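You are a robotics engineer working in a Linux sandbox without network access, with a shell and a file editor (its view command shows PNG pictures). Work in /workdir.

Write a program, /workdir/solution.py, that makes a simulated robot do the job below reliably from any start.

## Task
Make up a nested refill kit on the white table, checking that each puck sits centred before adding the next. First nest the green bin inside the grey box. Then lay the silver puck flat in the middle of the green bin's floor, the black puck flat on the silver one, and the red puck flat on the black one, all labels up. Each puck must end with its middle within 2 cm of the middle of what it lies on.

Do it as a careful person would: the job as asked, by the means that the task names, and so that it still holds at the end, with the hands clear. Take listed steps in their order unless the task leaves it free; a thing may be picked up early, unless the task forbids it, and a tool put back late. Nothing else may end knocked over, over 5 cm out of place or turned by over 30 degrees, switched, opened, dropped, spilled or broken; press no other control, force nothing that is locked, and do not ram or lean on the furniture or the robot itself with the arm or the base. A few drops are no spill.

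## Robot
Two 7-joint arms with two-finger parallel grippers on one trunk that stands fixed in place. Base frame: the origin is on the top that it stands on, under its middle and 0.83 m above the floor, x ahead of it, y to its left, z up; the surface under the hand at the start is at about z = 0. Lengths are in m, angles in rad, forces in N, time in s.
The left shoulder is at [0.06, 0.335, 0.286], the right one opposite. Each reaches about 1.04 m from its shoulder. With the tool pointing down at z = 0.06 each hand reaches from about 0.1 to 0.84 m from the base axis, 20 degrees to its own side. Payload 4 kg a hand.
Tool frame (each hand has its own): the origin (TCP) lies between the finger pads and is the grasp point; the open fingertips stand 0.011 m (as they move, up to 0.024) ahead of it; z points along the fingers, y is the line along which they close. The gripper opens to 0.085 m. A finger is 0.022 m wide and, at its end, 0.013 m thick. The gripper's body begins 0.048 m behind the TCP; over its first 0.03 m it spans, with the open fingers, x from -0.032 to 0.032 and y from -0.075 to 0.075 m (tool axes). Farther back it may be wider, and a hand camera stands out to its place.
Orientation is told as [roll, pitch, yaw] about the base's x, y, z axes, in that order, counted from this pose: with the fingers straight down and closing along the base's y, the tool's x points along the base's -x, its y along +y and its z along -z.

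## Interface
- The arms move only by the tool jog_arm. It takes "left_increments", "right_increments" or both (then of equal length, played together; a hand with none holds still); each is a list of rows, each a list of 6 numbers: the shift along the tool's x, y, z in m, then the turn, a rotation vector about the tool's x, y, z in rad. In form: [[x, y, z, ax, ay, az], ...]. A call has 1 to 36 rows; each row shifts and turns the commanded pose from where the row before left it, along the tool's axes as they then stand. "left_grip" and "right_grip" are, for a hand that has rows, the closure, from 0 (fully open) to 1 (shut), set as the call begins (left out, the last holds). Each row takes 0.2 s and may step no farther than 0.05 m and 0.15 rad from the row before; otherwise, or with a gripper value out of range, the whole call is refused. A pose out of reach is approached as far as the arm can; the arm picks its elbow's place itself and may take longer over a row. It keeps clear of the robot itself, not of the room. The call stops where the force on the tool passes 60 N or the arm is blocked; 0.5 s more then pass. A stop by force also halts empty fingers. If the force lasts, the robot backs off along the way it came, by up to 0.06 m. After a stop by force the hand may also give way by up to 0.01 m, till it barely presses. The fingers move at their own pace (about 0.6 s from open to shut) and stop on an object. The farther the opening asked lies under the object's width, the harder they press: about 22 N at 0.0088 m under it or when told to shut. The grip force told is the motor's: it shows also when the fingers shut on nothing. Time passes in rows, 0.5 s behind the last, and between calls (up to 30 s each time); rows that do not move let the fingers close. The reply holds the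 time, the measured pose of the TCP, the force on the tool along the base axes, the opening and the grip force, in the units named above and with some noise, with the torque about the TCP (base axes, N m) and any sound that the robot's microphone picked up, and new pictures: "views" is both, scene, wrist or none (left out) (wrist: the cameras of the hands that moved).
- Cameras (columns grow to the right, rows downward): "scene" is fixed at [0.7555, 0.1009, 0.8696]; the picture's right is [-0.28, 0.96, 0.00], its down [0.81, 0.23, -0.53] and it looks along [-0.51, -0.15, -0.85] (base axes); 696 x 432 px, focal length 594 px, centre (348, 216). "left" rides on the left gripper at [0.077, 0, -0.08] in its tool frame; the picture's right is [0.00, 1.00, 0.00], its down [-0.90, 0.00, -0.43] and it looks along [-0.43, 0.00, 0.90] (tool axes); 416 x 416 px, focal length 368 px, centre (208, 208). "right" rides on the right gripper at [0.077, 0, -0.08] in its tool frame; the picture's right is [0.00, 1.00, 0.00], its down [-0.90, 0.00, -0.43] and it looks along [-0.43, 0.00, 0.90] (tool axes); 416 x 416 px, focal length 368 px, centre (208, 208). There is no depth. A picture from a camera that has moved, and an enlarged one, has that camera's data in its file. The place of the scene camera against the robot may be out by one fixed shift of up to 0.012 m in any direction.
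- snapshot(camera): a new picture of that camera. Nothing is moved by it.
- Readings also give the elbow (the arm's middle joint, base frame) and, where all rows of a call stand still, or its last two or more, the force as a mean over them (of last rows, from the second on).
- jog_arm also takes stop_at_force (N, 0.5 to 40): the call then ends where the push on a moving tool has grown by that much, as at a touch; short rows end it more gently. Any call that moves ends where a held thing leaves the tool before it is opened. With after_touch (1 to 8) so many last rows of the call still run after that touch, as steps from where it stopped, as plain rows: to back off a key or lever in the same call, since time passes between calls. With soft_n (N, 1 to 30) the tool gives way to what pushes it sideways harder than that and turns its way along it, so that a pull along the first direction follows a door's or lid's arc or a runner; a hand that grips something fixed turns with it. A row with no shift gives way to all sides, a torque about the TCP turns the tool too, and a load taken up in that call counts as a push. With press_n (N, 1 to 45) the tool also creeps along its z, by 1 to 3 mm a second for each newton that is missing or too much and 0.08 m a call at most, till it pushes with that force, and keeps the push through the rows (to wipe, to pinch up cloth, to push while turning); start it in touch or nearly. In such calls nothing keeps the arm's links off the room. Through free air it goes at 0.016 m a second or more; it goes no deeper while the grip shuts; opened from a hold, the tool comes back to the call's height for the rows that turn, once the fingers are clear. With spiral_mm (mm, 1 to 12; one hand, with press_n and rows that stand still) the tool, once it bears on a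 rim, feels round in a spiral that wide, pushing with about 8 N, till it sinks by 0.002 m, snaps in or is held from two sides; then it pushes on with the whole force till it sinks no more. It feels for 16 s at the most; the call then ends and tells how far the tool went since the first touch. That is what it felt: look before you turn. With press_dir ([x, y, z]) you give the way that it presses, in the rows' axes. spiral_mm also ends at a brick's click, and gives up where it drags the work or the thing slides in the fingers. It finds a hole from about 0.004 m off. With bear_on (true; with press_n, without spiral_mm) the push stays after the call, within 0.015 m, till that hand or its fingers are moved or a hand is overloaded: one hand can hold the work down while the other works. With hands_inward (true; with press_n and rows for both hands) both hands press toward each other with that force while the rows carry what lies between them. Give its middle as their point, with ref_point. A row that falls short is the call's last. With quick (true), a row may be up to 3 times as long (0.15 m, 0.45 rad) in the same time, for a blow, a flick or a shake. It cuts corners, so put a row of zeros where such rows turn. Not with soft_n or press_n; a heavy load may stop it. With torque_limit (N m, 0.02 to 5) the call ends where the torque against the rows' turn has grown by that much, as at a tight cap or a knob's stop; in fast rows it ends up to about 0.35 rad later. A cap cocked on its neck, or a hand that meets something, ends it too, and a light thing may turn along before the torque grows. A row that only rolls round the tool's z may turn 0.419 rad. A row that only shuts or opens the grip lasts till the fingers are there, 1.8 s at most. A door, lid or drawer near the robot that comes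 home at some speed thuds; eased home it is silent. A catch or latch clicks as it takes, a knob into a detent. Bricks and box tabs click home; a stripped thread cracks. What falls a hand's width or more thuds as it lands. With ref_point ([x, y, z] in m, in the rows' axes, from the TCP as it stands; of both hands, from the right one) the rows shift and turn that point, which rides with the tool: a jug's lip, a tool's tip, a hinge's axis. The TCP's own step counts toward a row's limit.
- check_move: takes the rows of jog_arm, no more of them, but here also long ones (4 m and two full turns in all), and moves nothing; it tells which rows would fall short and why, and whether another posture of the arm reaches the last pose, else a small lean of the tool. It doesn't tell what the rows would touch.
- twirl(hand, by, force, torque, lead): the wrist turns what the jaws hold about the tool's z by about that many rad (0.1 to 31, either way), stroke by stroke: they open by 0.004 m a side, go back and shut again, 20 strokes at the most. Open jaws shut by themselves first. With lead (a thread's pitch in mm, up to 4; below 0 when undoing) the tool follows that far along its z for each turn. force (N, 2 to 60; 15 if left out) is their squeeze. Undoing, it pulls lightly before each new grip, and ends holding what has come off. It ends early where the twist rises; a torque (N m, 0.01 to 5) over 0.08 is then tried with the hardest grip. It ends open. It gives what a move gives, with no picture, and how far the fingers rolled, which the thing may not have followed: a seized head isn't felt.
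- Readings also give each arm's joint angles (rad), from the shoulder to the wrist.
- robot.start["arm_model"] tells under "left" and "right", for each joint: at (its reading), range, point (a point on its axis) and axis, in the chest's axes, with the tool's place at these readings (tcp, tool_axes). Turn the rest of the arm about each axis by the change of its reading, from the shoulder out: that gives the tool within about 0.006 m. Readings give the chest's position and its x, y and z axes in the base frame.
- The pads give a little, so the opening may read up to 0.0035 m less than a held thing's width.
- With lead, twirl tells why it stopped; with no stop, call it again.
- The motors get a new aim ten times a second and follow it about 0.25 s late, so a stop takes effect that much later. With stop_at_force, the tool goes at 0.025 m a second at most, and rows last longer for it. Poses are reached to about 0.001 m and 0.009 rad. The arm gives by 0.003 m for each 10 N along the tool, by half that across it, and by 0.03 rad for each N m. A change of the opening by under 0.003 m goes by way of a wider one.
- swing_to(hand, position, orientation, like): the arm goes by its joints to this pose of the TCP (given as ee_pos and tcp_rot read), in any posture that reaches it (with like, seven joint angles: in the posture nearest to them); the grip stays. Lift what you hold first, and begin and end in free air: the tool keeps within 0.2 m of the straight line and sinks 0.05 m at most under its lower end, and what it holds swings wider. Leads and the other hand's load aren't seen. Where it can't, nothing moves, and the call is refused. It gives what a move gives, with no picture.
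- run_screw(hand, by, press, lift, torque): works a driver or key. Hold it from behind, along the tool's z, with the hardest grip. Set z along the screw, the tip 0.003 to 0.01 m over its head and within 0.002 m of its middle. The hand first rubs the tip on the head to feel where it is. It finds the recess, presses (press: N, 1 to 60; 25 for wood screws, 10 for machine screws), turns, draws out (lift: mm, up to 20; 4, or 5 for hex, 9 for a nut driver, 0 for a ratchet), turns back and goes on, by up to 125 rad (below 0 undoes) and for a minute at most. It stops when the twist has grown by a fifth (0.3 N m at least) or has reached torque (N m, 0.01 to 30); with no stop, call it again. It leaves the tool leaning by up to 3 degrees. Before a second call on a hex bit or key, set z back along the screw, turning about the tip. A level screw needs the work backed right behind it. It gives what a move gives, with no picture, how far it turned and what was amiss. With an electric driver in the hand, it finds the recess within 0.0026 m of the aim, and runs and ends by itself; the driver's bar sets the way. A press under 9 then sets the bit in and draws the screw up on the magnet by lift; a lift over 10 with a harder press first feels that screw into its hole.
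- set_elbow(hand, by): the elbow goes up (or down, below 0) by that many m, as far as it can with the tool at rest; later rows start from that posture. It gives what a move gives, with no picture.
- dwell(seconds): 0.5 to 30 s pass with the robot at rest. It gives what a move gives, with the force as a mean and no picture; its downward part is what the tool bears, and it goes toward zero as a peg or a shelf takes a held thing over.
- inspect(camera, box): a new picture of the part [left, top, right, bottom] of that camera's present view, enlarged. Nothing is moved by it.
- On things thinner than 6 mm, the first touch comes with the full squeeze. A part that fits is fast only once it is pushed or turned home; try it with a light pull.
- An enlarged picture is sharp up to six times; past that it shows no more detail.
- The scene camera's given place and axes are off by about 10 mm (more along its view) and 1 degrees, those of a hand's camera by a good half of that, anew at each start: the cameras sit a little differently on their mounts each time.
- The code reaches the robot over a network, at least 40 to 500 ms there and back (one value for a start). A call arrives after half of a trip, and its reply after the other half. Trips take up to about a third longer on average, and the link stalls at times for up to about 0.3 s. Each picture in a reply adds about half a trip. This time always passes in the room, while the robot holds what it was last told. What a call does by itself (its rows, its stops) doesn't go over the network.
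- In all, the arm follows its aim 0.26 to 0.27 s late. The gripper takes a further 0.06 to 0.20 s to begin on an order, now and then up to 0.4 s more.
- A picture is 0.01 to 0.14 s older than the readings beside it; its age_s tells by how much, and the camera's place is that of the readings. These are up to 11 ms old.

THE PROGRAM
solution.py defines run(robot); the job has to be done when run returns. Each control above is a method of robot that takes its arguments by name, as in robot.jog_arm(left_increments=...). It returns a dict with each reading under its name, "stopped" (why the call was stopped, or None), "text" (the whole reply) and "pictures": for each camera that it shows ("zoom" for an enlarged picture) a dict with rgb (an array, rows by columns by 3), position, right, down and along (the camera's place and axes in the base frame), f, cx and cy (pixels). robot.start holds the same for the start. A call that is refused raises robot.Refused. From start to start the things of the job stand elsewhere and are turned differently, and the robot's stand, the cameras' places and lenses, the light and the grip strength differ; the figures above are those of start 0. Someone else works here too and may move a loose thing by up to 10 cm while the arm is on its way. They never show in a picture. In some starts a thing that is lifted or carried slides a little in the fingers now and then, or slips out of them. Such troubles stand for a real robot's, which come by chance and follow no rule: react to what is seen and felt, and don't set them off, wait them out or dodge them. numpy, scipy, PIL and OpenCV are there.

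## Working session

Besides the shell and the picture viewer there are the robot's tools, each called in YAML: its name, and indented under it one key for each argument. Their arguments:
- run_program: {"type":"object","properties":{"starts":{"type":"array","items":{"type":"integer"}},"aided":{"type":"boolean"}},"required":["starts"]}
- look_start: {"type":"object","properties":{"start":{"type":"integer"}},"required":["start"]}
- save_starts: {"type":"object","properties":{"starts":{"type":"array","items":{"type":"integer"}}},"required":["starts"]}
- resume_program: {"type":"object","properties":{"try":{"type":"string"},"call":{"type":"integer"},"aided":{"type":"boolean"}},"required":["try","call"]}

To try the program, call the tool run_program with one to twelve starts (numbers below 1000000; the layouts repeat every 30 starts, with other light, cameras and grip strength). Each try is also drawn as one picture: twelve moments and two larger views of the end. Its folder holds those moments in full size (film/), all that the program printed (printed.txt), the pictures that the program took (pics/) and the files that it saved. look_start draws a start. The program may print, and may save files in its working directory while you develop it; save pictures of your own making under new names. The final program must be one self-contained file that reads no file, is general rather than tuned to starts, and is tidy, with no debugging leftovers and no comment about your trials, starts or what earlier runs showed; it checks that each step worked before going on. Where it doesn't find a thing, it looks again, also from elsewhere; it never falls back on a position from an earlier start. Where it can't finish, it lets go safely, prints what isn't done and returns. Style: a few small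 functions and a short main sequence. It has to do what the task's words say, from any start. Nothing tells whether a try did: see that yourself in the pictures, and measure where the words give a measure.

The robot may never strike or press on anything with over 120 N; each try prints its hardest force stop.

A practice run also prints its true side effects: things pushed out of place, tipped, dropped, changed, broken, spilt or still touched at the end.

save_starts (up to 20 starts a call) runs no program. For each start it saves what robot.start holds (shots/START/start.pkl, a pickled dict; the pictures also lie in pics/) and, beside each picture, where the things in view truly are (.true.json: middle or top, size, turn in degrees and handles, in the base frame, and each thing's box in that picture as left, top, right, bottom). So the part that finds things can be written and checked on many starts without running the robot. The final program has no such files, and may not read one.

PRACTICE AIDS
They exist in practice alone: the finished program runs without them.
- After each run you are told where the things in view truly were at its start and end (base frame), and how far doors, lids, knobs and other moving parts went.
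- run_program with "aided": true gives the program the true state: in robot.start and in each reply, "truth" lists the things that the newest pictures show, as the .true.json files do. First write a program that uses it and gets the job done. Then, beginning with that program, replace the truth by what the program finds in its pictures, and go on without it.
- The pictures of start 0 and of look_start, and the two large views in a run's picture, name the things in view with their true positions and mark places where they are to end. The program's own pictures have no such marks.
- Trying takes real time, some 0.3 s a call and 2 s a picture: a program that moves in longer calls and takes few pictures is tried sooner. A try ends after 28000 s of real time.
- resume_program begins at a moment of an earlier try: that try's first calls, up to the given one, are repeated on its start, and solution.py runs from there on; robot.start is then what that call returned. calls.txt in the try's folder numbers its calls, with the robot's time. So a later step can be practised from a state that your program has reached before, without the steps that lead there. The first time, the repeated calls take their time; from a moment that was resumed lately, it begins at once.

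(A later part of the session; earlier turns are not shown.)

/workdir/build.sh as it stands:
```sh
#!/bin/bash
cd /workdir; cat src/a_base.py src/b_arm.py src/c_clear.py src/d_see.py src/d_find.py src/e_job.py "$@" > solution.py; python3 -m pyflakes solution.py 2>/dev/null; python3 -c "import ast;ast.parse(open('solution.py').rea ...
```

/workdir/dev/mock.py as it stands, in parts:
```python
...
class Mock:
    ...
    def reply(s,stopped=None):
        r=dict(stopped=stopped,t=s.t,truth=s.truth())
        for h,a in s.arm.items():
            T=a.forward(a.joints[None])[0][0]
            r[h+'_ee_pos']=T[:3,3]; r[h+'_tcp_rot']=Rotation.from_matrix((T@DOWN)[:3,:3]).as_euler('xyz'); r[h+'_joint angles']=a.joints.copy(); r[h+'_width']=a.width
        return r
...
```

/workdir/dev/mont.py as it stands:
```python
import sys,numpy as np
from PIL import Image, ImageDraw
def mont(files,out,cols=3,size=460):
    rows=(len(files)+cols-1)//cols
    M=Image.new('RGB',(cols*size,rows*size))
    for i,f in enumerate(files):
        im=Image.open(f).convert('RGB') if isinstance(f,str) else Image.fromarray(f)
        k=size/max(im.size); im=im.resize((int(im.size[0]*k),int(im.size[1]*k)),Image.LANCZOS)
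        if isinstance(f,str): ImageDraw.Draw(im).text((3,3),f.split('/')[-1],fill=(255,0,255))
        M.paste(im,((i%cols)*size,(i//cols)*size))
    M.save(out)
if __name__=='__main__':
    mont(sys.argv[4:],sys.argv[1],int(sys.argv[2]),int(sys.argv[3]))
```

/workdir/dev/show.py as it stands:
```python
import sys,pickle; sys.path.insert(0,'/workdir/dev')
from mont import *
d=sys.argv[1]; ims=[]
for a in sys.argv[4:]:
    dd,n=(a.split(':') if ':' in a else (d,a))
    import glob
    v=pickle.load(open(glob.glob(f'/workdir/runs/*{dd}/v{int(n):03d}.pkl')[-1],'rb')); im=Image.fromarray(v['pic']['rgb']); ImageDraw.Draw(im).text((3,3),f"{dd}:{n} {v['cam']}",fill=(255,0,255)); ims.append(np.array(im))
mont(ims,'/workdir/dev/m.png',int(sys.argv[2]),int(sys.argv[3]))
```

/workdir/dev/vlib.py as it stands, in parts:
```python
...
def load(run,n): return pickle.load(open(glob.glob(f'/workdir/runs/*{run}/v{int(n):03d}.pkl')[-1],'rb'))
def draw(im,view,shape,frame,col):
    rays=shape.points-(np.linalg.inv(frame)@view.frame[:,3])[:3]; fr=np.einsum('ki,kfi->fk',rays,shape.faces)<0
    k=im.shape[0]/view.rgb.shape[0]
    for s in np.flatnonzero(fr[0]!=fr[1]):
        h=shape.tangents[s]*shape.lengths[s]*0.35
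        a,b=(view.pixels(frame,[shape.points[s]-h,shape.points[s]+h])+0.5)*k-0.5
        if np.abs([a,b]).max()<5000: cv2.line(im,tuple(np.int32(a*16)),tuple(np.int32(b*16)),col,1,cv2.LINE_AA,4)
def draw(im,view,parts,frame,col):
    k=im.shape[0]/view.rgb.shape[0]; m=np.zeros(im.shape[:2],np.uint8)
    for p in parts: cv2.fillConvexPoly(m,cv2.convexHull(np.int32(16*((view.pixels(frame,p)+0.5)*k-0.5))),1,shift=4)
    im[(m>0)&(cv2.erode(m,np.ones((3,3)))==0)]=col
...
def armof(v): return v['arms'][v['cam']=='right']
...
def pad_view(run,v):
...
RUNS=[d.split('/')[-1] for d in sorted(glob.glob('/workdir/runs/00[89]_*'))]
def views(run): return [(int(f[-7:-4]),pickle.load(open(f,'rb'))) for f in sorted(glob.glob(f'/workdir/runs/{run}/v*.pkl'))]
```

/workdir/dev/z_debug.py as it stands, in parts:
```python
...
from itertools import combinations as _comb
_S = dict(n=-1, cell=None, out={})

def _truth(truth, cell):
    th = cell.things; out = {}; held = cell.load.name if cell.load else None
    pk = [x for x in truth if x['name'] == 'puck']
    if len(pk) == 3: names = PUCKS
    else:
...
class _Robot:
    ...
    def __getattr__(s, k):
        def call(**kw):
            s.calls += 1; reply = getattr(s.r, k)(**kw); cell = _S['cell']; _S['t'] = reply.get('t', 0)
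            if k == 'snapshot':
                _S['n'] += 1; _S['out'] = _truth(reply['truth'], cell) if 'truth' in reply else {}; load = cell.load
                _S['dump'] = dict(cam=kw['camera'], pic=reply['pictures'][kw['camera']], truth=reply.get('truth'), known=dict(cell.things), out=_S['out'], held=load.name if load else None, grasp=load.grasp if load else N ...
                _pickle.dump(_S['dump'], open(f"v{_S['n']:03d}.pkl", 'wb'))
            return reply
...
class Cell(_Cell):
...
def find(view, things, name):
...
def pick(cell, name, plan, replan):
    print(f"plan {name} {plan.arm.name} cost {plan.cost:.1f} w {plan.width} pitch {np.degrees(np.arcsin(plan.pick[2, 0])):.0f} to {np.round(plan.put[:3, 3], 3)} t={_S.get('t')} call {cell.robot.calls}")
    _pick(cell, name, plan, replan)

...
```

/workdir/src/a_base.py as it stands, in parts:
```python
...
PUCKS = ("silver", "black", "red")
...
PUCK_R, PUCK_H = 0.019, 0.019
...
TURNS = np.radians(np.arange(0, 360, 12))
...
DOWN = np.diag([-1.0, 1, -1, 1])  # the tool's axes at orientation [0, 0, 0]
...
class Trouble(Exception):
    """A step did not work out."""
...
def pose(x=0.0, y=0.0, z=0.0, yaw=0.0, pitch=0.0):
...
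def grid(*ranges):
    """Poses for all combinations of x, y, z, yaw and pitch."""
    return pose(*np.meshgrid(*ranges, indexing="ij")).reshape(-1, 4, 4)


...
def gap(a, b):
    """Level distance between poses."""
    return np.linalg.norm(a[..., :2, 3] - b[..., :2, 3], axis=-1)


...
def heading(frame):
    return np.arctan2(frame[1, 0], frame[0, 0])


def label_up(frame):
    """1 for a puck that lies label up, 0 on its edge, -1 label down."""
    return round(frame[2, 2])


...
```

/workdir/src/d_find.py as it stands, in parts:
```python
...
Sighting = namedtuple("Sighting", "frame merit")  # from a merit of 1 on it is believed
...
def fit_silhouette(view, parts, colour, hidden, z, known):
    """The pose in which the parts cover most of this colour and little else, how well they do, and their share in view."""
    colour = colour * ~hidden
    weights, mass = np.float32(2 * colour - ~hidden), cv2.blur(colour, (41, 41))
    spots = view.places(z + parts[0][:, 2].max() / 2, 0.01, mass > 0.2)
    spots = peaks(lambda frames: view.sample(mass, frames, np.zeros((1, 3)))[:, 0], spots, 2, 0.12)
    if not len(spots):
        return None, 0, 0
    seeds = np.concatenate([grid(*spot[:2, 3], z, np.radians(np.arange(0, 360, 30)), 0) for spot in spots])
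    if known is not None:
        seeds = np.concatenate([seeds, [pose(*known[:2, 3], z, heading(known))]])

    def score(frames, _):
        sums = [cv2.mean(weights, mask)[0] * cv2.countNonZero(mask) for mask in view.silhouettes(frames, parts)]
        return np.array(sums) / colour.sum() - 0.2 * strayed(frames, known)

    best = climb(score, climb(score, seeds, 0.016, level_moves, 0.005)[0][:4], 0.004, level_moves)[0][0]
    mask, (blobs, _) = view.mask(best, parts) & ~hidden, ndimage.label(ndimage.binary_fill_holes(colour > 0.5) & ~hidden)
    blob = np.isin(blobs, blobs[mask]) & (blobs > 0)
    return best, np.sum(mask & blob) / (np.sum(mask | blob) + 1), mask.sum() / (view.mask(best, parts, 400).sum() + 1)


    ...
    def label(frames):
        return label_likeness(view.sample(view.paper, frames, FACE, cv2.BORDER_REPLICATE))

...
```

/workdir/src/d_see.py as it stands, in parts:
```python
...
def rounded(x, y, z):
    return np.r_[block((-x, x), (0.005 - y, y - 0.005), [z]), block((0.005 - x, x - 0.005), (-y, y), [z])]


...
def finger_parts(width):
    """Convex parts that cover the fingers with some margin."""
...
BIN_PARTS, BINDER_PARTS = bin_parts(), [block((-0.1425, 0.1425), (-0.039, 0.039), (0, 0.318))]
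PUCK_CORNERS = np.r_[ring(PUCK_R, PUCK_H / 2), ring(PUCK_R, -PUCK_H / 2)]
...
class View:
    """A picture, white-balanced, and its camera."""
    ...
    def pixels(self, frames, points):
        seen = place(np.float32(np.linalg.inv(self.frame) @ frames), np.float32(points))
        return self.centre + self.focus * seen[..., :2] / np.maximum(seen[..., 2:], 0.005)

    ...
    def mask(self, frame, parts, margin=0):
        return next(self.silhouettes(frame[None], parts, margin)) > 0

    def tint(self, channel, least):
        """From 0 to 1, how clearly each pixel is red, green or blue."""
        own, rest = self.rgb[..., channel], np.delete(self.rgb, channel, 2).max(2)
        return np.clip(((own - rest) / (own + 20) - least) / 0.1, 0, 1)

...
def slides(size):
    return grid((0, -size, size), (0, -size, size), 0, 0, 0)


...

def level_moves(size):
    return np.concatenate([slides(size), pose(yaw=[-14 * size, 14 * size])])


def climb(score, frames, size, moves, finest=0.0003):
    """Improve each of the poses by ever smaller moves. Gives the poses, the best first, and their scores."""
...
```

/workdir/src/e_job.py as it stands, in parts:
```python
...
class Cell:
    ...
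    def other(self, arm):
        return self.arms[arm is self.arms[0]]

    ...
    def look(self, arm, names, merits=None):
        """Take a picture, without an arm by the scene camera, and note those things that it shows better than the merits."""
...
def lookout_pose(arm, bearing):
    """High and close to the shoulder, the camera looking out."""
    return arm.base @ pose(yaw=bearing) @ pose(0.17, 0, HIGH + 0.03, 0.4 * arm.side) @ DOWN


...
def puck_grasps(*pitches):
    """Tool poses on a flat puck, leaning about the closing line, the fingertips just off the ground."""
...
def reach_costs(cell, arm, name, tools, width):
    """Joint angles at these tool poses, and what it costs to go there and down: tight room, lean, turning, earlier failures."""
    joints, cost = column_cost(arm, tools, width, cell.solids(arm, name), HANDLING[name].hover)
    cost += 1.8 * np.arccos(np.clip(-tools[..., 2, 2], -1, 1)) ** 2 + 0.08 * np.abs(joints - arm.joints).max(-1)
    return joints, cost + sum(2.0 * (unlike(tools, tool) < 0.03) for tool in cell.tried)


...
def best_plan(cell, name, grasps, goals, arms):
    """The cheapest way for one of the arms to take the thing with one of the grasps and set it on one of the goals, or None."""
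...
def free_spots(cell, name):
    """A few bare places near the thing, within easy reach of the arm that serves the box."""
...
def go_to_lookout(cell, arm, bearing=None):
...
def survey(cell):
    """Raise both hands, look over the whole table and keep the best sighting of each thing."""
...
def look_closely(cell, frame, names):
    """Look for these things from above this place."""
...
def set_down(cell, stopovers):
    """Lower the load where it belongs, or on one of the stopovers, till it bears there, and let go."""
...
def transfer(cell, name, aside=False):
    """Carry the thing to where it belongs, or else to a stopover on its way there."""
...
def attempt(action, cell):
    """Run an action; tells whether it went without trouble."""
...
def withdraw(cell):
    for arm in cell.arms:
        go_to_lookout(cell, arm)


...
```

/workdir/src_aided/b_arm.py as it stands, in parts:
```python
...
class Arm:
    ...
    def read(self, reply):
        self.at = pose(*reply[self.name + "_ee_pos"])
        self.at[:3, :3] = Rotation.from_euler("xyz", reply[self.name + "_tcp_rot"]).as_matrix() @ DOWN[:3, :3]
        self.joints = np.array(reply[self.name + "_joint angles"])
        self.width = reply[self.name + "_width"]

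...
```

```bash
cd /workdir && python3 dev/show.py start71 4 340 23 24 25 26 27 28 29 38; python3 - <<'E'
import pickle,numpy as np
for n in (24,25,26,38):
    v=pickle.load(open(f'/workdir/runs/010_start71/v{n:03d}.pkl','rb')); print(n,v['cam'],[ (x['name'],x.get('centre'),x.get('tilt')) for x in v['truth'] if x['name']=='puck'], v['arms'][0][0][:3,3].round(3))
E
```

```text
24 left [('puck', [0.223, 0.521, 0.017], 0), ('puck', [0.225, 0.521, 0.036], 0), ('puck', [0.043, 0.224, 0.01], 0)] [0.046 0.214 0.098]
25 left [('puck', [0.223, 0.521, 0.017], 0), ('puck', [0.225, 0.521, 0.036], 0), ('puck', [0.045, 0.305, 0.01], 0)] [0.049 0.204 0.25 ]
26 right [('puck', [0.223, 0.521, 0.017], 0), ('puck', [0.225, 0.521, 0.036], 0), ('puck', [0.045, 0.305, 0.01], 0)] [0.152 0.473 0.43 ]
38 scene [('puck', [0.223, 0.521, 0.017], 0), ('puck', [0.225, 0.521, 0.036], 0)] [0.151 0.473 0.43 ]
```

View /workdir/dev/m.png

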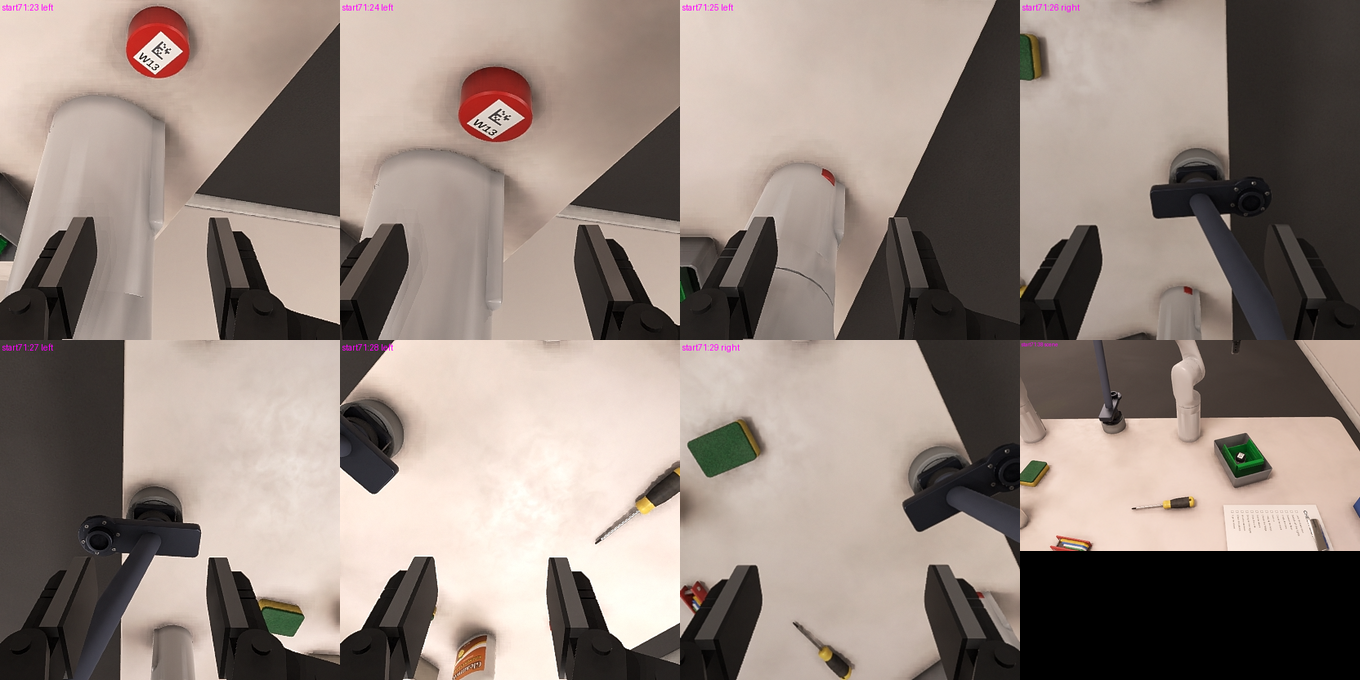

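```bash
cd /workdir && cat >> dev/vlib.py <<'E'
def run_view(v):
    view=View(v['pic'])
    if v['cam']!='scene':
        T,_,w=armof(v); view.frame[:3,3]+=T[:3,:3]@v['shifts'].get(v['cam'],np.zeros(3)); view.hidden=view.mask(T,finger_parts(w))
        if v['held']: view.hidden|=view.mask(T@np.linalg.inv(v['grasp']),[1.15*PUCK_CORNERS] if v['held'] in PUCKS else BIN_PARTS)
    return view
E
cat > dev/t21.py <<'E'
exec(open('/workdir/dev/vlib.py').read())
ims=[]
for run,n in [('start66',2),('start66',3),('start66',4),('start60',1)]:
    v=load(run,n); v['shifts']=load(run,n+1)['shifts']; view=run_view(v); f,m=find(view,{},'binder' if n>1 else 'box'); im=v['pic']['rgb'].copy(); print(v['shifts'],m)
    if f is not None: draw(im,view,BINDER_PARTS if n>1 else [np.r_[rounded(0.065, 0.0955, 0), rounded(0.07, 0.1, 0.06)]],f,(255,0,0))
    if n>1: draw(im,view,BINDER_PARTS,pose(0.55,0.45),(0,255,0))
    ims.append(im)
mont(ims,'/workdir/dev/m.png',4,340)
for n in range(30):
    t=json.load(open(f'/workdir/shots/{n}/pics/000_scene.true.json'))['things']
    b=[x for x in t if x['name']=='ring binder']; p=[x['centre'] for x in t if x['name']=='puck']
    if b: print(n,min(np.hypot(q[0]-b[0]['centre'][0]+0.08,q[1]-b[0]['centre'][1]+1.083) for q in p).round(2),end='; ')
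E
python3 dev/t21.py
```

```text
{'right': array([-0.0022,  0.0022, -0.006 ]), 'left': array([-0.0062, -0.003 ,  0.0112])} 2.325428526571881
{'right': array([-0.0022,  0.0022, -0.006 ]), 'left': array([-0.0064, -0.0028,  0.0112])} 10.839787185579285
{'right': array([-0.0022,  0.0022, -0.006 ]), 'left': array([-0.0068, -0.0028,  0.0112])} 0.2543699261260004
{'right': array([-0.0026,  0.0018, -0.0006])} 1.157546
0 0.27; 1 0.45; 2 0.36; 3 0.5; 4 0.36; 5 0.52; 6 0.44; 8 0.39; 9 0.44; 10 0.3; 12 0.35; 13 0.44; 14 0.49; 15 0.28; 16 0.5; 17 0.28; 18 0.31; 19 0.35; 20 0.28; 21 0.44; 22 0.45; 23 0.28; 25 0.38; 26 0.47; 27 0.4; 29 0.27; 
```

View /workdir/dev/m.png

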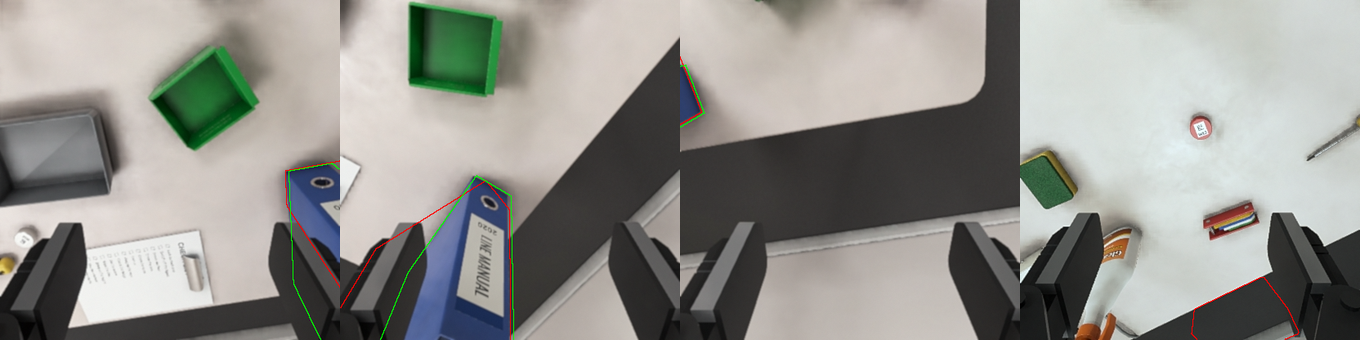

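```bash
cd /workdir && cat > dev/t22.py <<'E'
exec(open('/workdir/dev/vlib.py').read())
v=load('start66',3); v['shifts']=load('start66',4)['shifts']; view=run_view(v)
blue = cv2.morphologyEx(np.uint8((view.tint(2, 0.02) > 0.5) & ~view.hidden), cv2.MORPH_OPEN, np.ones((5, 5)))
blobs, hull = ndimage.label(cv2.dilate(blue, np.ones((31, 31))))[0] * blue, np.zeros(blue.shape, np.float32)
largest = np.uint8(blobs == np.bincount(blobs[blobs > 0]).argmax()); cv2.fillConvexPoly(hull, cv2.convexHull(cv2.findNonZero(largest)), 1)
c=hull*~view.hidden; w=2*c-~view.hidden
f,m=find(view,{},'binder')
for F in (f,pose(0.55,0.45)): print(F[:2,3],np.degrees(heading(F)),(w*view.mask(F,BINDER_PARTS)).sum()/c.sum())
mont([np.uint8(np.dstack([blue*255,hull*255,view.hidden*255]))],'/workdir/dev/m.png',1,340)
E
python3 dev/t22.py
```

```text
[0.5526 0.415 ] -21.497236167208662 0.9380196
[0.55 0.45] 0.0 0.9559464
```

```bash
cd /workdir && python3 - <<'E'
p='/workdir/src/d_see.py'; s=open(p).read()
s=s.replace('''    return np.concatenate([slides(size), pose(yaw=[-14 * size, 14 * size])])''','''    turns = [pose(pivot, yaw=[-14 * size, 14 * size]) @ pose(-pivot) for pivot in (-0.14, 0, 0.14)]
    return np.concatenate([slides(size), *turns])''')
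open(p,'w').write(s)
p='/workdir/dev/vlib.py'; s=open(p).read()
s+='''NEW=[d.split('/')[-1] for d in sorted(glob.glob('/workdir/runs/01*_*'))]
def any_view(run,n):
    v=load(run,n)
    if 'shifts' not in v: return v,pad_view(run,v)
    if n<12 and os.path.exists(f'/workdir/runs/{run}/v{n+1:03d}.pkl'): v['shifts']=load(run,n+1)['shifts']
    return v,run_view(v)
'''
open(p,'w').write(s)
E
cat > dev/t22.py <<'E'
exec(open('/workdir/dev/vlib.py').read())
from multiprocessing import Pool
def job(run):
    o=[]; tr=None; th={}
    for n in range(6): tr=load(run,n)['out'].get('binder',tr)
    if tr is None: return run+' none'
    for n in (2,3,4):
        v,view=any_view(run,n); f,m=find(view,th,'binder')
        if m>1: d=np.linalg.inv(tr)@f; o.append((round(m,1),n,np.round(d[:2,3]*1000),round((np.degrees(heading(d))+90)%180-90)))
    return run[4:]+' '+' | '.join(f'm{m} v{n} {e} a{a}' for m,n,e,a in sorted(o,key=lambda x:-x[0]))
with Pool(2) as p: print('\n'.join(p.map(job,RUNS+NEW)))
E
export OMP_NUM_THREADS=1 OPENBLAS_NUM_THREADS=1; python3 dev/t22.py
```

```text
start0 m34.3 v3 [-2.  6.] a3 | m6.3 v2 [-2. 10.] a2
start1 m24.6 v3 [3. 6.] a2 | m6.3 v2 [6. 4.] a2
start26 m29.2 v3 [1. 8.] a3 | m4.5 v2 [-1.  7.] a3 | m4.5 v4 [0. 9.] a3
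start32 m26.1 v3 [-0.  3.] a2 | m3.6 v2 [0. 4.] a2
start33 m25.1 v3 [2. 4.] a2 | m3.3 v2 [-1.  1.] a1 | m2.0 v4 [5. 5.] a1
start35 m22.1 v3 [-1.  5.] a2 | m9.8 v2 [1. 7.] a2
start37 m31.8 v3 [2. 2.] a2 | m8.6 v2 [-3. -1.] a2
start38 m26.5 v3 [-1.  2.] a2 | m2.9 v2 [-2.  5.] a2 | m2.2 v4 [-1. -1.] a1
009_start41 none
start42 m32.8 v3 [-3.  5.] a3 | m12.2 v2 [-4.  7.] a3
start47 m32.1 v3 [1. 4.] a2 | m5.4 v4 [3. 5.] a2 | m3.4 v2 [-3.  3.] a2
start48 m23.3 v3 [-24.  31.] a19
009_start54 none
start60 m30.7 v3 [0. 6.] a3 | m5.9 v2 [-2.  6.] a3 | m1.0 v4 [ -3. -37.] a-19
start62 m25.3 v3 [-0.  7.] a2 | m3.3 v2 [ 2. 10.] a2 | m2.3 v4 [-6. 12.] a7
start63 m20.6 v3 [-1.  1.] a2 | m4.5 v2 [-0.  3.] a1 | m2.1 v4 [ -2. -12.] a-3
start65 m16.2 v3 [-8. 28.] a13
start66 m22.7 v3 [-1. -2.] a2 | m2.3 v2 [-105.   97.] a90
start69 m16.5 v3 [0. 9.] a3
010_start71 none
start74 m16.3 v3 [ 4. 17.] a3 | m3.2 v2 [ 8. 15.] a3 | m2.2 v4 [-6. 10.] a1
```

```bash
cd /workdir && cat > dev/t23.py <<'E'
exec(open('/workdir/dev/vlib.py').read())
ims=[]
for run in ('009_start48','010_start65','010_start74','010_start66'):
    v,view=any_view(run,3); tr=v['out']['binder']
    blue = cv2.morphologyEx(np.uint8((view.tint(2, 0.02) > 0.5) & ~view.hidden), cv2.MORPH_OPEN, np.ones((5, 5)))
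    blobs, hull = ndimage.label(cv2.dilate(blue, np.ones((31, 31))))[0] * blue, np.zeros(blue.shape, np.float32)
    largest = np.uint8(blobs == np.bincount(blobs[blobs > 0]).argmax()); cv2.fillConvexPoly(hull, cv2.convexHull(cv2.findNonZero(largest)), 1)
    c=hull*~view.hidden; w=2*c-~view.hidden
    f,m=find(view,{},'binder'); sc=lambda Fs,_=0: np.array([(w*view.mask(F,BINDER_PARTS)).sum()/c.sum() for F in Fs])
    g,val=climb(sc,tr[None],0.004,level_moves)
    for F in (f,tr,g[0]): print(F[:2,3],np.degrees(heading(F)).round(),sc([F]))
    im=v['pic']['rgb'].copy(); im[c>0]=im[c>0]//2+np.uint8([0,0,120]); draw(im,view,BINDER_PARTS,f,(255,0,0)); draw(im,view,BINDER_PARTS,tr,(0,255,0)); ims.append(im)
mont(ims,'/workdir/dev/m.png',4,340)
E
python3 dev/t23.py
```

```text
[0.5262 0.4314] 19.0 [0.9565]
[0.55 0.4 ] 0.0 [0.9205]
[0.5415 0.3963] 2.0 [0.9905]
[0.5425 0.4281] 13.0 [0.9707]
[0.55 0.4 ] 0.0 [0.9347]
[0.5478 0.4084] 3.0 [0.9858]
[0.554 0.517] 3.0 [0.99]
[0.55 0.5 ] 0.0 [0.8431]
[0.5534 0.5168] 3.0 [0.9897]
[0.5486 0.4481] 2.0 [0.9876]
[0.55 0.45] 0.0 [0.9559]
[0.5505 0.448 ] 1.0 [0.9878]
```

View /workdir/dev/m.png

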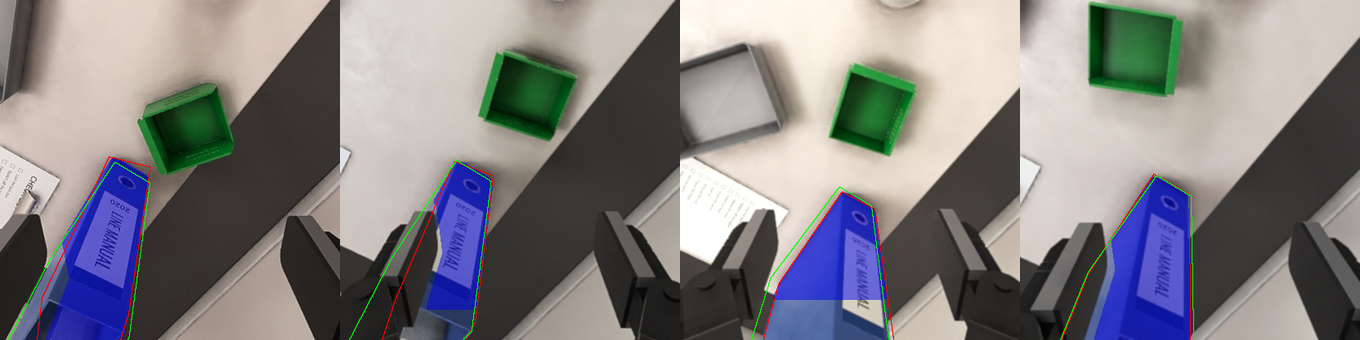

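```bash
cd /workdir && python3 - <<'E'
p='/workdir/src/d_see.py'; s=open(p).read()
s=s.replace('''def level_moves(size):
    turns = [pose(pivot, yaw=[-14 * size, 14 * size]) @ pose(-pivot) for pivot in (-0.14, 0, 0.14)]
    return np.concatenate([slides(size), *turns])''','''def swivels(size):
    return np.concatenate([pose(pivot, yaw=[-14 * size, 14 * size]) @ pose(-pivot) for pivot in (-0.14, 0, 0.14)])


def level_moves(size):
    return np.concatenate([slides(size), swivels(size)])''')
open(p,'w').write(s)
p='/workdir/src/d_find.py'; s=open(p).read()
s=s.replace('''    best = climb(score, climb(score, seeds, 0.016, level_moves, 0.005)[0][:4], 0.004, level_moves)[0][0]
''','''    rough = climb(score, seeds, 0.016, level_moves, 0.005)[0]
    best = climb(score, np.concatenate([rough[:3], rough[0] @ swivels(0.02)]), 0.004, level_moves)[0][0]
''')
open(p,'w').write(s)
E
export OMP_NUM_THREADS=1 OPENBLAS_NUM_THREADS=1; python3 dev/t22.py | cut -d'|' -f1 | tr '\n' ';'
cat > dev/z_flip.py <<'E'

# harness: turn pucks over with the truth and keep pictures of each attitude
_find2 = find
def find(view, things, name):
    t = _S['out'].get(name)
    if name in PUCKS and name in things and label_up(things[name]) < 1:
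        if t is None: return Sighting(None, 0)
        f = things[name].copy(); f[:2, 3] = t[:2, 3]; print('  truth', name, np.round((t - things[name])[:3, 3] * 1000), _S['out'][name + '_tilt']); return Sighting(f, 2)
    return _find2(view, things, name)

def _turn(cell, name, grasps, z, pitch):
    goals = (free_spots(cell, name)[:, None] @ grid(0, 0, z, TURNS[::2], pitch)).reshape(-1, 4, 4)
    if pitch == np.pi / 2:
        costs = [reach_costs(cell, arm, name, goals @ grasps[1], 0.066)[1] for arm in cell.arms]; goals = goals[np.min(costs, 0) < 3.5]
    plan_for = lambda arms: best_plan(cell, name, grasps[0], goals, arms)
    plan = plan_for(cell.arms); go_to_lookout(cell, cell.other(plan.arm)); pick(cell, name, plan, plan_for); set_down(cell, goals); cell.tried.clear()

def _pictures(cell, name):
    f = cell.things[name]; look_closely(cell, f, [name])
    for arm, b in sorted([(a, b) for a in cell.arms for b in np.linspace(*a.bearings, 6)], key=lambda v: gap(lookout_pose(*v) @ pose(-0.17), f))[:2]:
        go_to_lookout(cell, cell.other(arm)); go_to_lookout(cell, arm, b); cell.look(arm, [name])

def run(robot):
    cell = Cell(_Robot(robot)); survey(cell); cell.unsure.clear()
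    for name in PUCKS:
        try:
            _turn(cell, name, (puck_grasps(50), DOWN @ puck_grasps(-40)), PUCK_R, np.pi / 2) if False else None
            # label up -> on edge (label facing back) -> label down
            goals = (free_spots(cell, name)[:, None] @ grid(0, 0, PUCK_R, TURNS[::2], -np.pi / 2)).reshape(-1, 4, 4)
            second = DOWN @ puck_grasps(-40)
            goals = goals[np.min([reach_costs(cell, arm, name, goals @ second, 0.066)[1] for arm in cell.arms], 0) < 3.5]
            for grasps, g in ((puck_grasps(50), lambda: goals), (second, lambda: (free_spots(cell, name)[:, None] @ grid(0, 0, PUCK_H / 2, TURNS[::2], np.pi)).reshape(-1, 4, 4))):
                g = g(); plan_for = lambda arms: best_plan(cell, name, grasps, g, arms)
                plan = plan_for(cell.arms)
                if not plan: raise Trouble('no plan')
                go_to_lookout(cell, cell.other(plan.arm)); pick(cell, name, plan, plan_for); set_down(cell, g); cell.tried.clear(); _pictures(cell, name)
            if name == 'red':
                for _ in range(2): transfer(cell, name, aside=True); _pictures(cell, name)
        except Trouble as t:
            print('Trouble', t); _P('Trouble', name, str(t)[:60]); attempt(free_hands, cell)
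    withdraw(cell); cell.look(None, [])
E
python3 - <<'E'
p='/workdir/dev/z_debug.py'; s=open(p).read()
s=s.replace("_S = dict(n=-1, cell=None, out={})\n","""_S = dict(n=-1, cell=None, out={})
_P = print
def print(*a):
    with open('log.txt', 'a') as f: _P(*a, file=f)
    if str(a[0]).startswith(('Trouble:', 'NOT')): _P(' '.join(map(str, a))[:70])
""")
s=s.replace("_S['t'] = reply.get('t', 0)","_S['t'] = reply.get('t') or _S.get('t')")
open(p,'w').write(s)
E
./build.sh dev/z_debug.py dev/z_flip.py
```

```text
start0 m34.4 v3 [-2.  6.] a2 ;start1 m24.6 v3 [3. 6.] a2 ;start26 m29.2 v3 [1. 8.] a3 ;start32 m26.1 v3 [0. 3.] a2 ;start33 m25.1 v3 [2. 4.] a2 ;start35 m22.1 v3 [-1.  5.] a2 ;start37 m31.8 v3 [2. 2.] a2 ;start38 m26.7 v3 [-1.  2.] a2 ;009_start41 none;start42 m32.8 v3 [-3.  4.] a3 ;start47 m32.1 v3 [1. 4.] a2 ;start48 m27.6 v3 [-9. -4.] a2;009_start54 none;start60 m30.7 v3 [0. 6.] a3 ;start62 m25.3 v3 [-0.  7.] a2 ;start63 m20.9 v3 [-1.  2.] a2 ;start65 m16.1 v3 [-2.  8.] a3;start66 m22.8 v3 [ 0. -1.] a2 ;start69 m16.4 v3 [0. 7.] a2;010_start71 none;start74 m16.3 v3 [ 4. 17.] a3 ; 1251  7441 60711 solution.py
```

run_program:
  starts: [90,93,96,104]
  aided: true

```text
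start 90: the program ran to its end; ended at 409 s after 178 calls; force stops 0; side effects: black puck doesn't lie flat; picture: runs/011_start90/film.png
truly, at the start (base frame, m): parts bin middle [0.309, 0.269, 0.036], turned -94.0 degrees; spare box top [0.211, 0.036, 0.004], turned -111.0 degrees; puck middle [0.543, -0.114, 0.01], turned 23.0 degrees; puck middle [0.131, -0.155, 0.01], turned -118.0 degrees; puck middle [0.307, -0.393, 0.01], turned 77.0 degrees; cross screwdriver middle [0.46, -0.167, 0.015], turned -84.0 degrees; clipboard middle [0.56, 0.183, 0.009], turned 0.0 degrees; ring binder middle [0.5, 0.45, 0.159], turned -90.0 degrees; parts box middle [0.211, 0.036, 0.03], turned -111.0 degrees; hex key set middle [0.5, -0.45, 0.014], turned -100.0 degrees
truly, at the end (base frame, m): spare box top [0.211, 0.036, 0.004], turned -111.0 degrees; puck middle [0.561, -0.132, 0.01], turned 27.0 degrees; puck middle [0.329, -0.101, 0.019], turned 150.0 degrees; puck middle [0.542, -0.051, 0.01], turned -82.0 degrees; ring binder middle [0.5, 0.45, 0.159], turned -90.0 degrees
truly, parts that move: spray bottle trigger turns from 0 (shut) to 20 (open) degrees: -0 at the start, -0 to -0 on the way, -0 at the end
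Trouble black no plan

start 93: the program ran to its end; ended at 373 s after 146 calls; force stops 0; side effects: black puck doesn't lie flat; picture: runs/011_start93/film.png
truly, at the start (base frame, m): parts bin middle [0.38, 0.382, 0.036], turned -6.0 degrees; spare box top [0.268, 0.126, 0.004], turned -72.0 degrees; puck middle [0.261, -0.024, 0.01], turned 15.0 degrees; first green parts bin top [0.379, 0.382, 0.003], turned -6.0 degrees; puck middle [0.119, -0.042, 0.01], turned 127.0 degrees; puck middle [0.147, -0.205, 0.01], turned 165.0 degrees; ring binder middle [0.55, 0.5, 0.159], turned -90.0 degrees; cross screwdriver middle [0.51, -0.076, 0.015], turned -84.0 degrees; parts box middle [0.268, 0.126, 0.03], turned -72.0 degrees; clipboard middle [0.61, 0.274, 0.009], turned 0.0 degrees
truly, at the end (base frame, m): 
truly, parts that move: spray bottle trigger turns from 0 (shut) to 20 (open) degrees: -0 at the start, -0 to -0 on the way, -0 at the end
Trouble black the black is not clear for the fingers
Trouble red the red is not where it was

start 96: the program crashed; ended at 30 s after 12 calls; force stops 0; side effects: none; picture: runs/011_start96/film.png
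truly, at the start (base frame, m): parts bin middle [0.237, 0.277, 0.036], turned 116.0 degrees; spare box top [0.284, 0.009, 0.004], turned -4.0 degrees; puck middle [0.446, -0.106, 0.01], turned -146.0 degrees; first green parts bin top [0.238, 0.277, 0.003], turned 116.0 degrees; puck middle [0.119, -0.066, 0.01], turned 3.0 degrees; puck middle [0.41, -0.202, 0.01], turned -122.0 degrees; cross screwdriver middle [0.51, -0.258, 0.015], turned -84.0 degrees; parts box middle [0.284, 0.009, 0.03], turned -4.0 degrees; ring binder middle [0.55, 0.45, 0.159], turned -90.0 degrees; clipboard middle [0.61, 0.092, 0.009], turned 0.0 degrees
truly, at the end (base frame, m): parts bin middle [0.237, 0.277, 0.036], turned 116.0 degrees; spare box top [0.284, 0.009, 0.004], turned -4.0 degrees; puck middle [0.446, -0.106, 0.01], turned -146.0 degrees; first green parts bin top [0.238, 0.277, 0.003], turned 116.0 degrees; puck middle [0.119, -0.066, 0.01], turned 3.0 degrees; puck middle [0.41, -0.202, 0.01], turned -122.0 degrees
Traceback (most recent call last):
  File "solution.py", line 1239, in run
    goals = (free_spots(cell, name)[:, None] @ grid(0, 0, PUCK_R, TURNS[::2], -np.pi / 2)).reshape(-1, 4, 4)
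             ~~~~~~~~~~^^^^^^^^^^^^
  File "solution.py", line 856, in free_spots
    box, reach = cell.things["box"], 0.09 if name == "bin" else 0.06
                 ~~~~~~~~~~~^^^^^^^
KeyError: 'box'

start 104: the program crashed; ended at 46 s after 12 calls; force stops 0; side effects: none; picture: runs/011_start104/film.png
truly, at the start (base frame, m): parts bin middle [0.244, 0.406, 0.036], turned -164.0 degrees; spare box top [0.376, 0.19, 0.004], turned 50.0 degrees; puck middle [0.421, 0.01, 0.01], turned -58.0 degrees; first green parts bin top [0.245, 0.406, 0.003], turned -164.0 degrees; puck middle [0.088, 0.074, 0.01], turned 54.0 degrees; puck middle [0.301, -0.121, 0.01], turned 11.0 degrees; ring binder middle [0.55, 0.5, 0.159], turned -90.0 degrees; parts box middle [0.376, 0.19, 0.03], turned 50.0 degrees; cross screwdriver middle [0.51, -0.098, 0.015], turned -84.0 degrees; clipboard middle [0.61, 0.252, 0.009], turned 0.0 degrees
truly, at the end (base frame, m): parts bin middle [0.244, 0.406, 0.036], turned -164.0 degrees; spare box top [0.376, 0.19, 0.004], turned 50.0 degrees; puck middle [0.421, 0.01, 0.01], turned -58.0 degrees; first green parts bin top [0.245, 0.406, 0.003], turned -164.0 degrees; puck middle [0.088, 0.074, 0.01], turned 54.0 degrees; puck middle [0.301, -0.121, 0.01], turned 11.0 degrees; spray bottle trigger middle [0.47, -0.583, 0.225], turned to -0.0 degrees (shut 0.0, open 20.0)
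truly, parts that move: spray bottle trigger turns from 0 (shut) to 20 (open) degrees: -0 at the start, -0 to -0 on the way, -0 at the end
Traceback (most recent call last):
  File "solution.py", line 1239, in run
    goals = (free_spots(cell, name)[:, None] @ grid(0, 0, PUCK_R, TURNS[::2], -np.pi / 2)).reshape(-1, 4, 4)
             ~~~~~~~~~~^^^^^^^^^^^^
  File "solution.py", line 860, in free_spots
    return peaks(lambda some: 2 - gap(some, cell.things[name]) - 30 * cell.eyes.clutter_near(some[:, :3, 3], reach / 3), spots, 8, 0.05)
  File "solution.py", line 478, in peaks
    chosen, values = [], np.nan_to_num(in_parts(function, frames))
                                       ~~~~~~~~^^^^^^^^^^^^^^^^^^
  File "solution.py", line 473, in in_parts
    return np.concatenate([np.zeros(0), *(function(frames[first:first + 1000]) for first in range(0, len(frames), 1000))])
                          ^^^^^^^^^^^^^^^^^^^^^^^^^^^^^^^^^^^^^^^^^^^^^^^^^^^^^^^^^^^^^^^^^^^^^^^^^^^^^^^^^^^^^^^^^^^^^^^
  File "solution.py", line 473, in <genexpr>
    return np.concatenate([np.zeros(0), *(function(frames[first:first + 1000]) for first in range(0, len(frames), 1000))])
                                          ~~~~~~~~^^^^^^^^^^^^^^^^^^^^^^^^^^^^
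  File "solution.py", line 860, in <lambda>
    return peaks(lambda some: 2 - gap(some, cell.things[name]) - 30 * cell.eyes.clutter_near(some[:, :3, 3], reach / 3), spots, 8, 0.05)
                                            ~~~~~~~~~~~^^^^^^
KeyError: 'silver'
```

```bash
cd /workdir && cat runs/011_start90/log.txt | tail -n +12 | cut -c1-110 | grep -v "^  v.* m[12]\.[0-9] .*tilt 0$"; echo; tail -n +10 runs/011_start93/log.txt | cut -c1-110| grep -v "^  v.* m[12]\.[0-9] .*tilt 0$"; python3 dev/show.py start96 4 340 0 2 3 1 start104:0 start104:2 start104:1 start104:3
```

```text
release silver [-2.  1.  2.] 0.0375
  truth silver [-2. -7. -0.] 90
  truth silver [ 0.  0. -0.] 90
  truth silver [ 0.  0. -0.] 90
  truth silver [ 0.  0. -0.] 90
plan silver right cost 3.5 w 0.066 pitch 50 to [ 0.556 -0.119  0.028] t=86.3 call 36
  truth silver [ 0.  0. -0.] 90
  truth silver [ 0.  0. -0.] 90
release silver [-1. -0.  1.] 0.0376
  truth silver [ 1. -2. -0.] 180
  truth silver [ 0.  0. -0.] 180
  truth silver [ 0.  0. -0.] 180
  truth silver [ 0.  0. -0.] 180
plan black left cost 3.2 w 0.066 pitch 50 to [ 0.348 -0.095  0.034] t=134.4 call 59
release black [-1.  3. -4.] 0.0375
  truth black [-11.   9.   0.] 90
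  truth black [0. 0. 0.] 90
  truth black [0. 0. 0.] 90
  truth black [0. 0. 0.] 90
Trouble no plan
plan red left cost 3.0 w 0.066 pitch 50 to [ 0.422 -0.373  0.034] t=206.3 call 85
release red [ 0.  2. -0.] 0.0377
  truth red [ 1. -1. -0.] 90
  truth red [ 0.  0. -0.] 90
  truth red [ 0.  0. -0.] 90
  truth red [ 0.  0. -0.] 90
plan red right cost 3.3 w 0.066 pitch 50 to [ 0.556 -0.319  0.028] t=272.3 call 110
  truth red [ 0.  0. -0.] 90
  truth red [ 0.  0. -0.] 90
release red [-1.  1.  1.] 0.0371
  truth red [ 1. -1. -0.] 180
  truth red [ 0.  0. -0.] 180
  truth red [ 0.  0. -0.] 180
  truth red [ 0.  0. -0.] 180
plan red right cost 2.8 w 0.066 pitch 50 to [ 0.555 -0.214  0.034] t=314.6 call 132
  truth red [ 0.  0. -0.] 180
  truth red [ 0.  0. -0.] 180
release red [ 1. -0.  1.] 0.0373
  truth red [ 0. -0. -0.] 90
  truth red [ 0.  0. -0.] 90
  truth red [ 0.  0. -0.] 90
  truth red [ 0.  0. -0.] 90
plan red right cost 3.2 w 0.066 pitch 50 to [ 0.532 -0.041  0.028] t=358.8 call 154
  truth red [ 0.  0. -0.] 90
  truth red [ 0.  0. -0.] 90
release red [-1.  1.  1.] 0.0372
  v47 z0.50 red m0.0

  v3 z0.52 box m1.5 at [0.263 0.128 0.   ] up1 err [-5.  2.  0.] tilt None
  v3 z0.52 bin m4.4 at [0.376 0.382 0.   ] up1 err [-4. -0.  0.] tilt 0
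  v4 z0.52 binder m3.3 at [0.547 0.502 0.   ] up1 GHOST
plan silver left cost 3.2 w 0.066 pitch 50 to [ 0.364 -0.097  0.034] t=45.4 call 12
release silver [1. 1. 2.] 0.0376
  truth silver [-1.  2.  0.] 90
  truth silver [0. 0. 0.] 90
  truth silver [0. 0. 0.] 90
  truth silver [0. 0. 0.] 90
plan silver left cost 2.8 w 0.066 pitch 50 to [0.392 0.001 0.028] t=107.6 call 36
  truth silver [0. 0. 0.] 90
  truth silver [0. 0. 0.] 90
release silver [-0. -1. -0.] 0.038
  truth silver [ 0. -1. -0.] 180
  truth silver [ 0.  0. -0.] 180
  truth silver [ 0.  0. -0.] 180
  truth silver [ 0.  0. -0.] 180
plan black left cost 3.2 w 0.066 pitch 50 to [ 0.389 -0.003  0.034] t=161.2 call 59
release black [ 0. -2.  1.] 0.0375
  truth black [ 1. -0.  1.] 90
  truth black [0. 0. 1.] 90
  truth black [0. 0. 1.] 90
  truth black [0. 0. 1.] 90
plan black left cost 3.7 w 0.066 pitch 50 to [ 0.389 -0.075  0.028] t=223.5 call 84
  truth black [0. 0. 1.] 90
  truth black [0. 0. 1.] 90
Trouble the black is not clear for the fingers
plan red left cost 2.7 w 0.066 pitch 50 to [ 0.304 -0.097  0.034] t=240.4 call 92
release red [1. 0. 1.] 0.0374
  truth red [ 1. -0.  0.] 90
  truth red [0. 0. 0.] 90
  truth red [0. 0. 0.] 90
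  truth red [0. 0. 0.] 90
plan red left cost 3.8 w 0.066 pitch 50 to [ 0.409 -0.095  0.028] t=299.1 call 115
  truth red [0. 0. 0.] 90
  truth red [0. 0. 0.] 90
release red [-0.  0. -1.] 0.0377
plan red left cost 2.9 w 0.066 pitch 50 to [ 0.304 -0.077  0.034] t=355.5 call 139
Trouble the red is not where it was
```

View /workdir/dev/m.png

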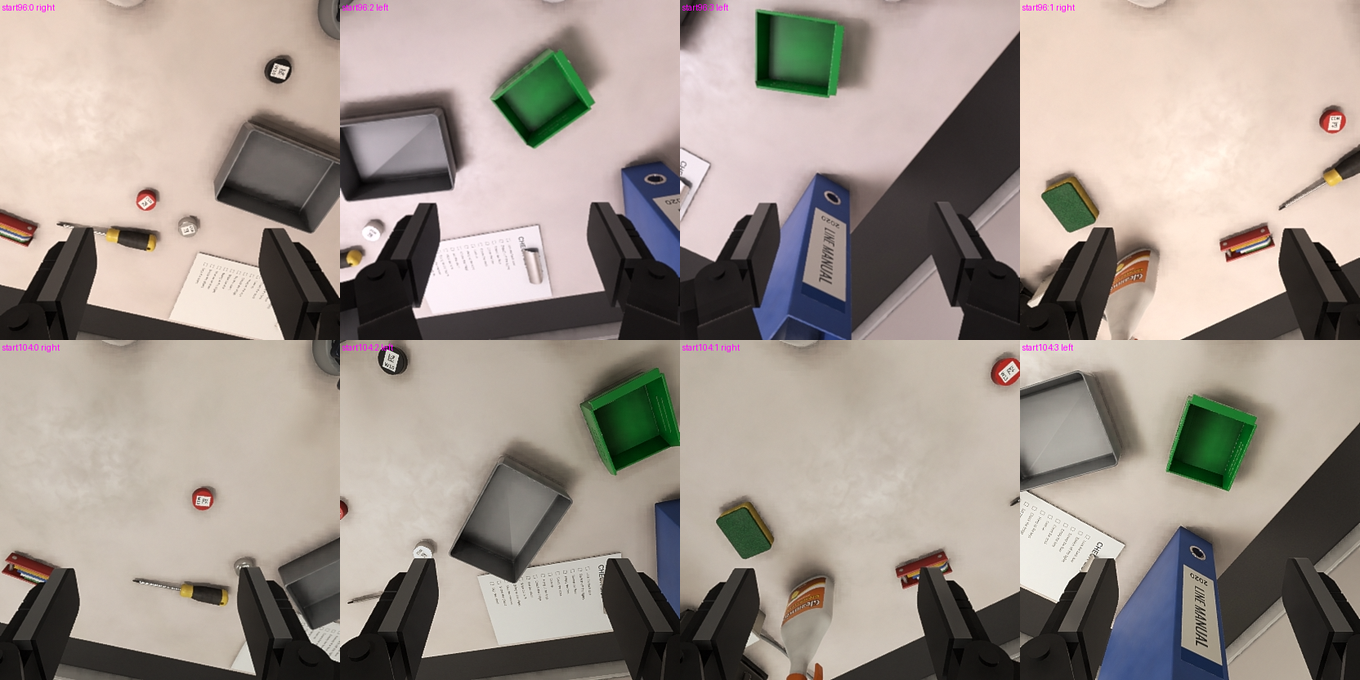

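```bash
cd /workdir && cat > dev/t24.py <<'E'
exec(open('/workdir/dev/vlib.py').read())
ims=[]
for run in ('011_start90','011_start93'):
  for n,v in views(run):
    for k in PUCKS:
        if k in v['out'] and v['out'][k+'_tilt']>10 and k!=v['held'] and v['cam']!='scene':
            view=run_view(v); p=view.pixels(v['out'][k],np.zeros((1,3)))[0]; r=0.04*view.focus/np.linalg.norm((view.frame-v['out'][k])[:3,3])
            if p.min()<0 or p.max()>416 or view.hidden[int(p[1]),int(p[0])] or gap(v['out'][k],view.frame)>0.17: continue
            im=cv2.warpAffine(v['pic']['rgb'],np.float32([[56/r,0,56-p[0]*56/r],[0,56/r,56-p[1]*56/r]]),(112,112)); cv2.putText(im,f"{run[-2:]}:{n} {view.frame[2,3]:.2f}",(1,9),0,0.33,(255,0,255),1); ims.append(im)
print(len(ims)); mont(ims,'/workdir/dev/m.png',12,112)
for n in (0,2):
    v,view=any_view('011_start96',n); f,m=find(view,{},'box'); tr=v['out']['box']; print(n,m,f[:2,3],np.degrees(heading(f)),tr[:2,3],np.degrees(heading(tr)),v['shifts'],view.table_shade)
E
python3 dev/t24.py
```

```text
40
0 0.054307282 [0.2848 0.0122] -4.411775022507337 [0.284 0.009] -4.0 {'right': array([ 0.0032, -0.0034,  0.0014])} 5.4935713
2 -1.4323776 [0.2767 0.0112] -3.930420321547543 [0.284 0.009] -4.0 {'right': array([ 0.0032, -0.0036,  0.0014]), 'left': array([ 0.0012, -0.0018, -0.014 ])} 5.463513
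```

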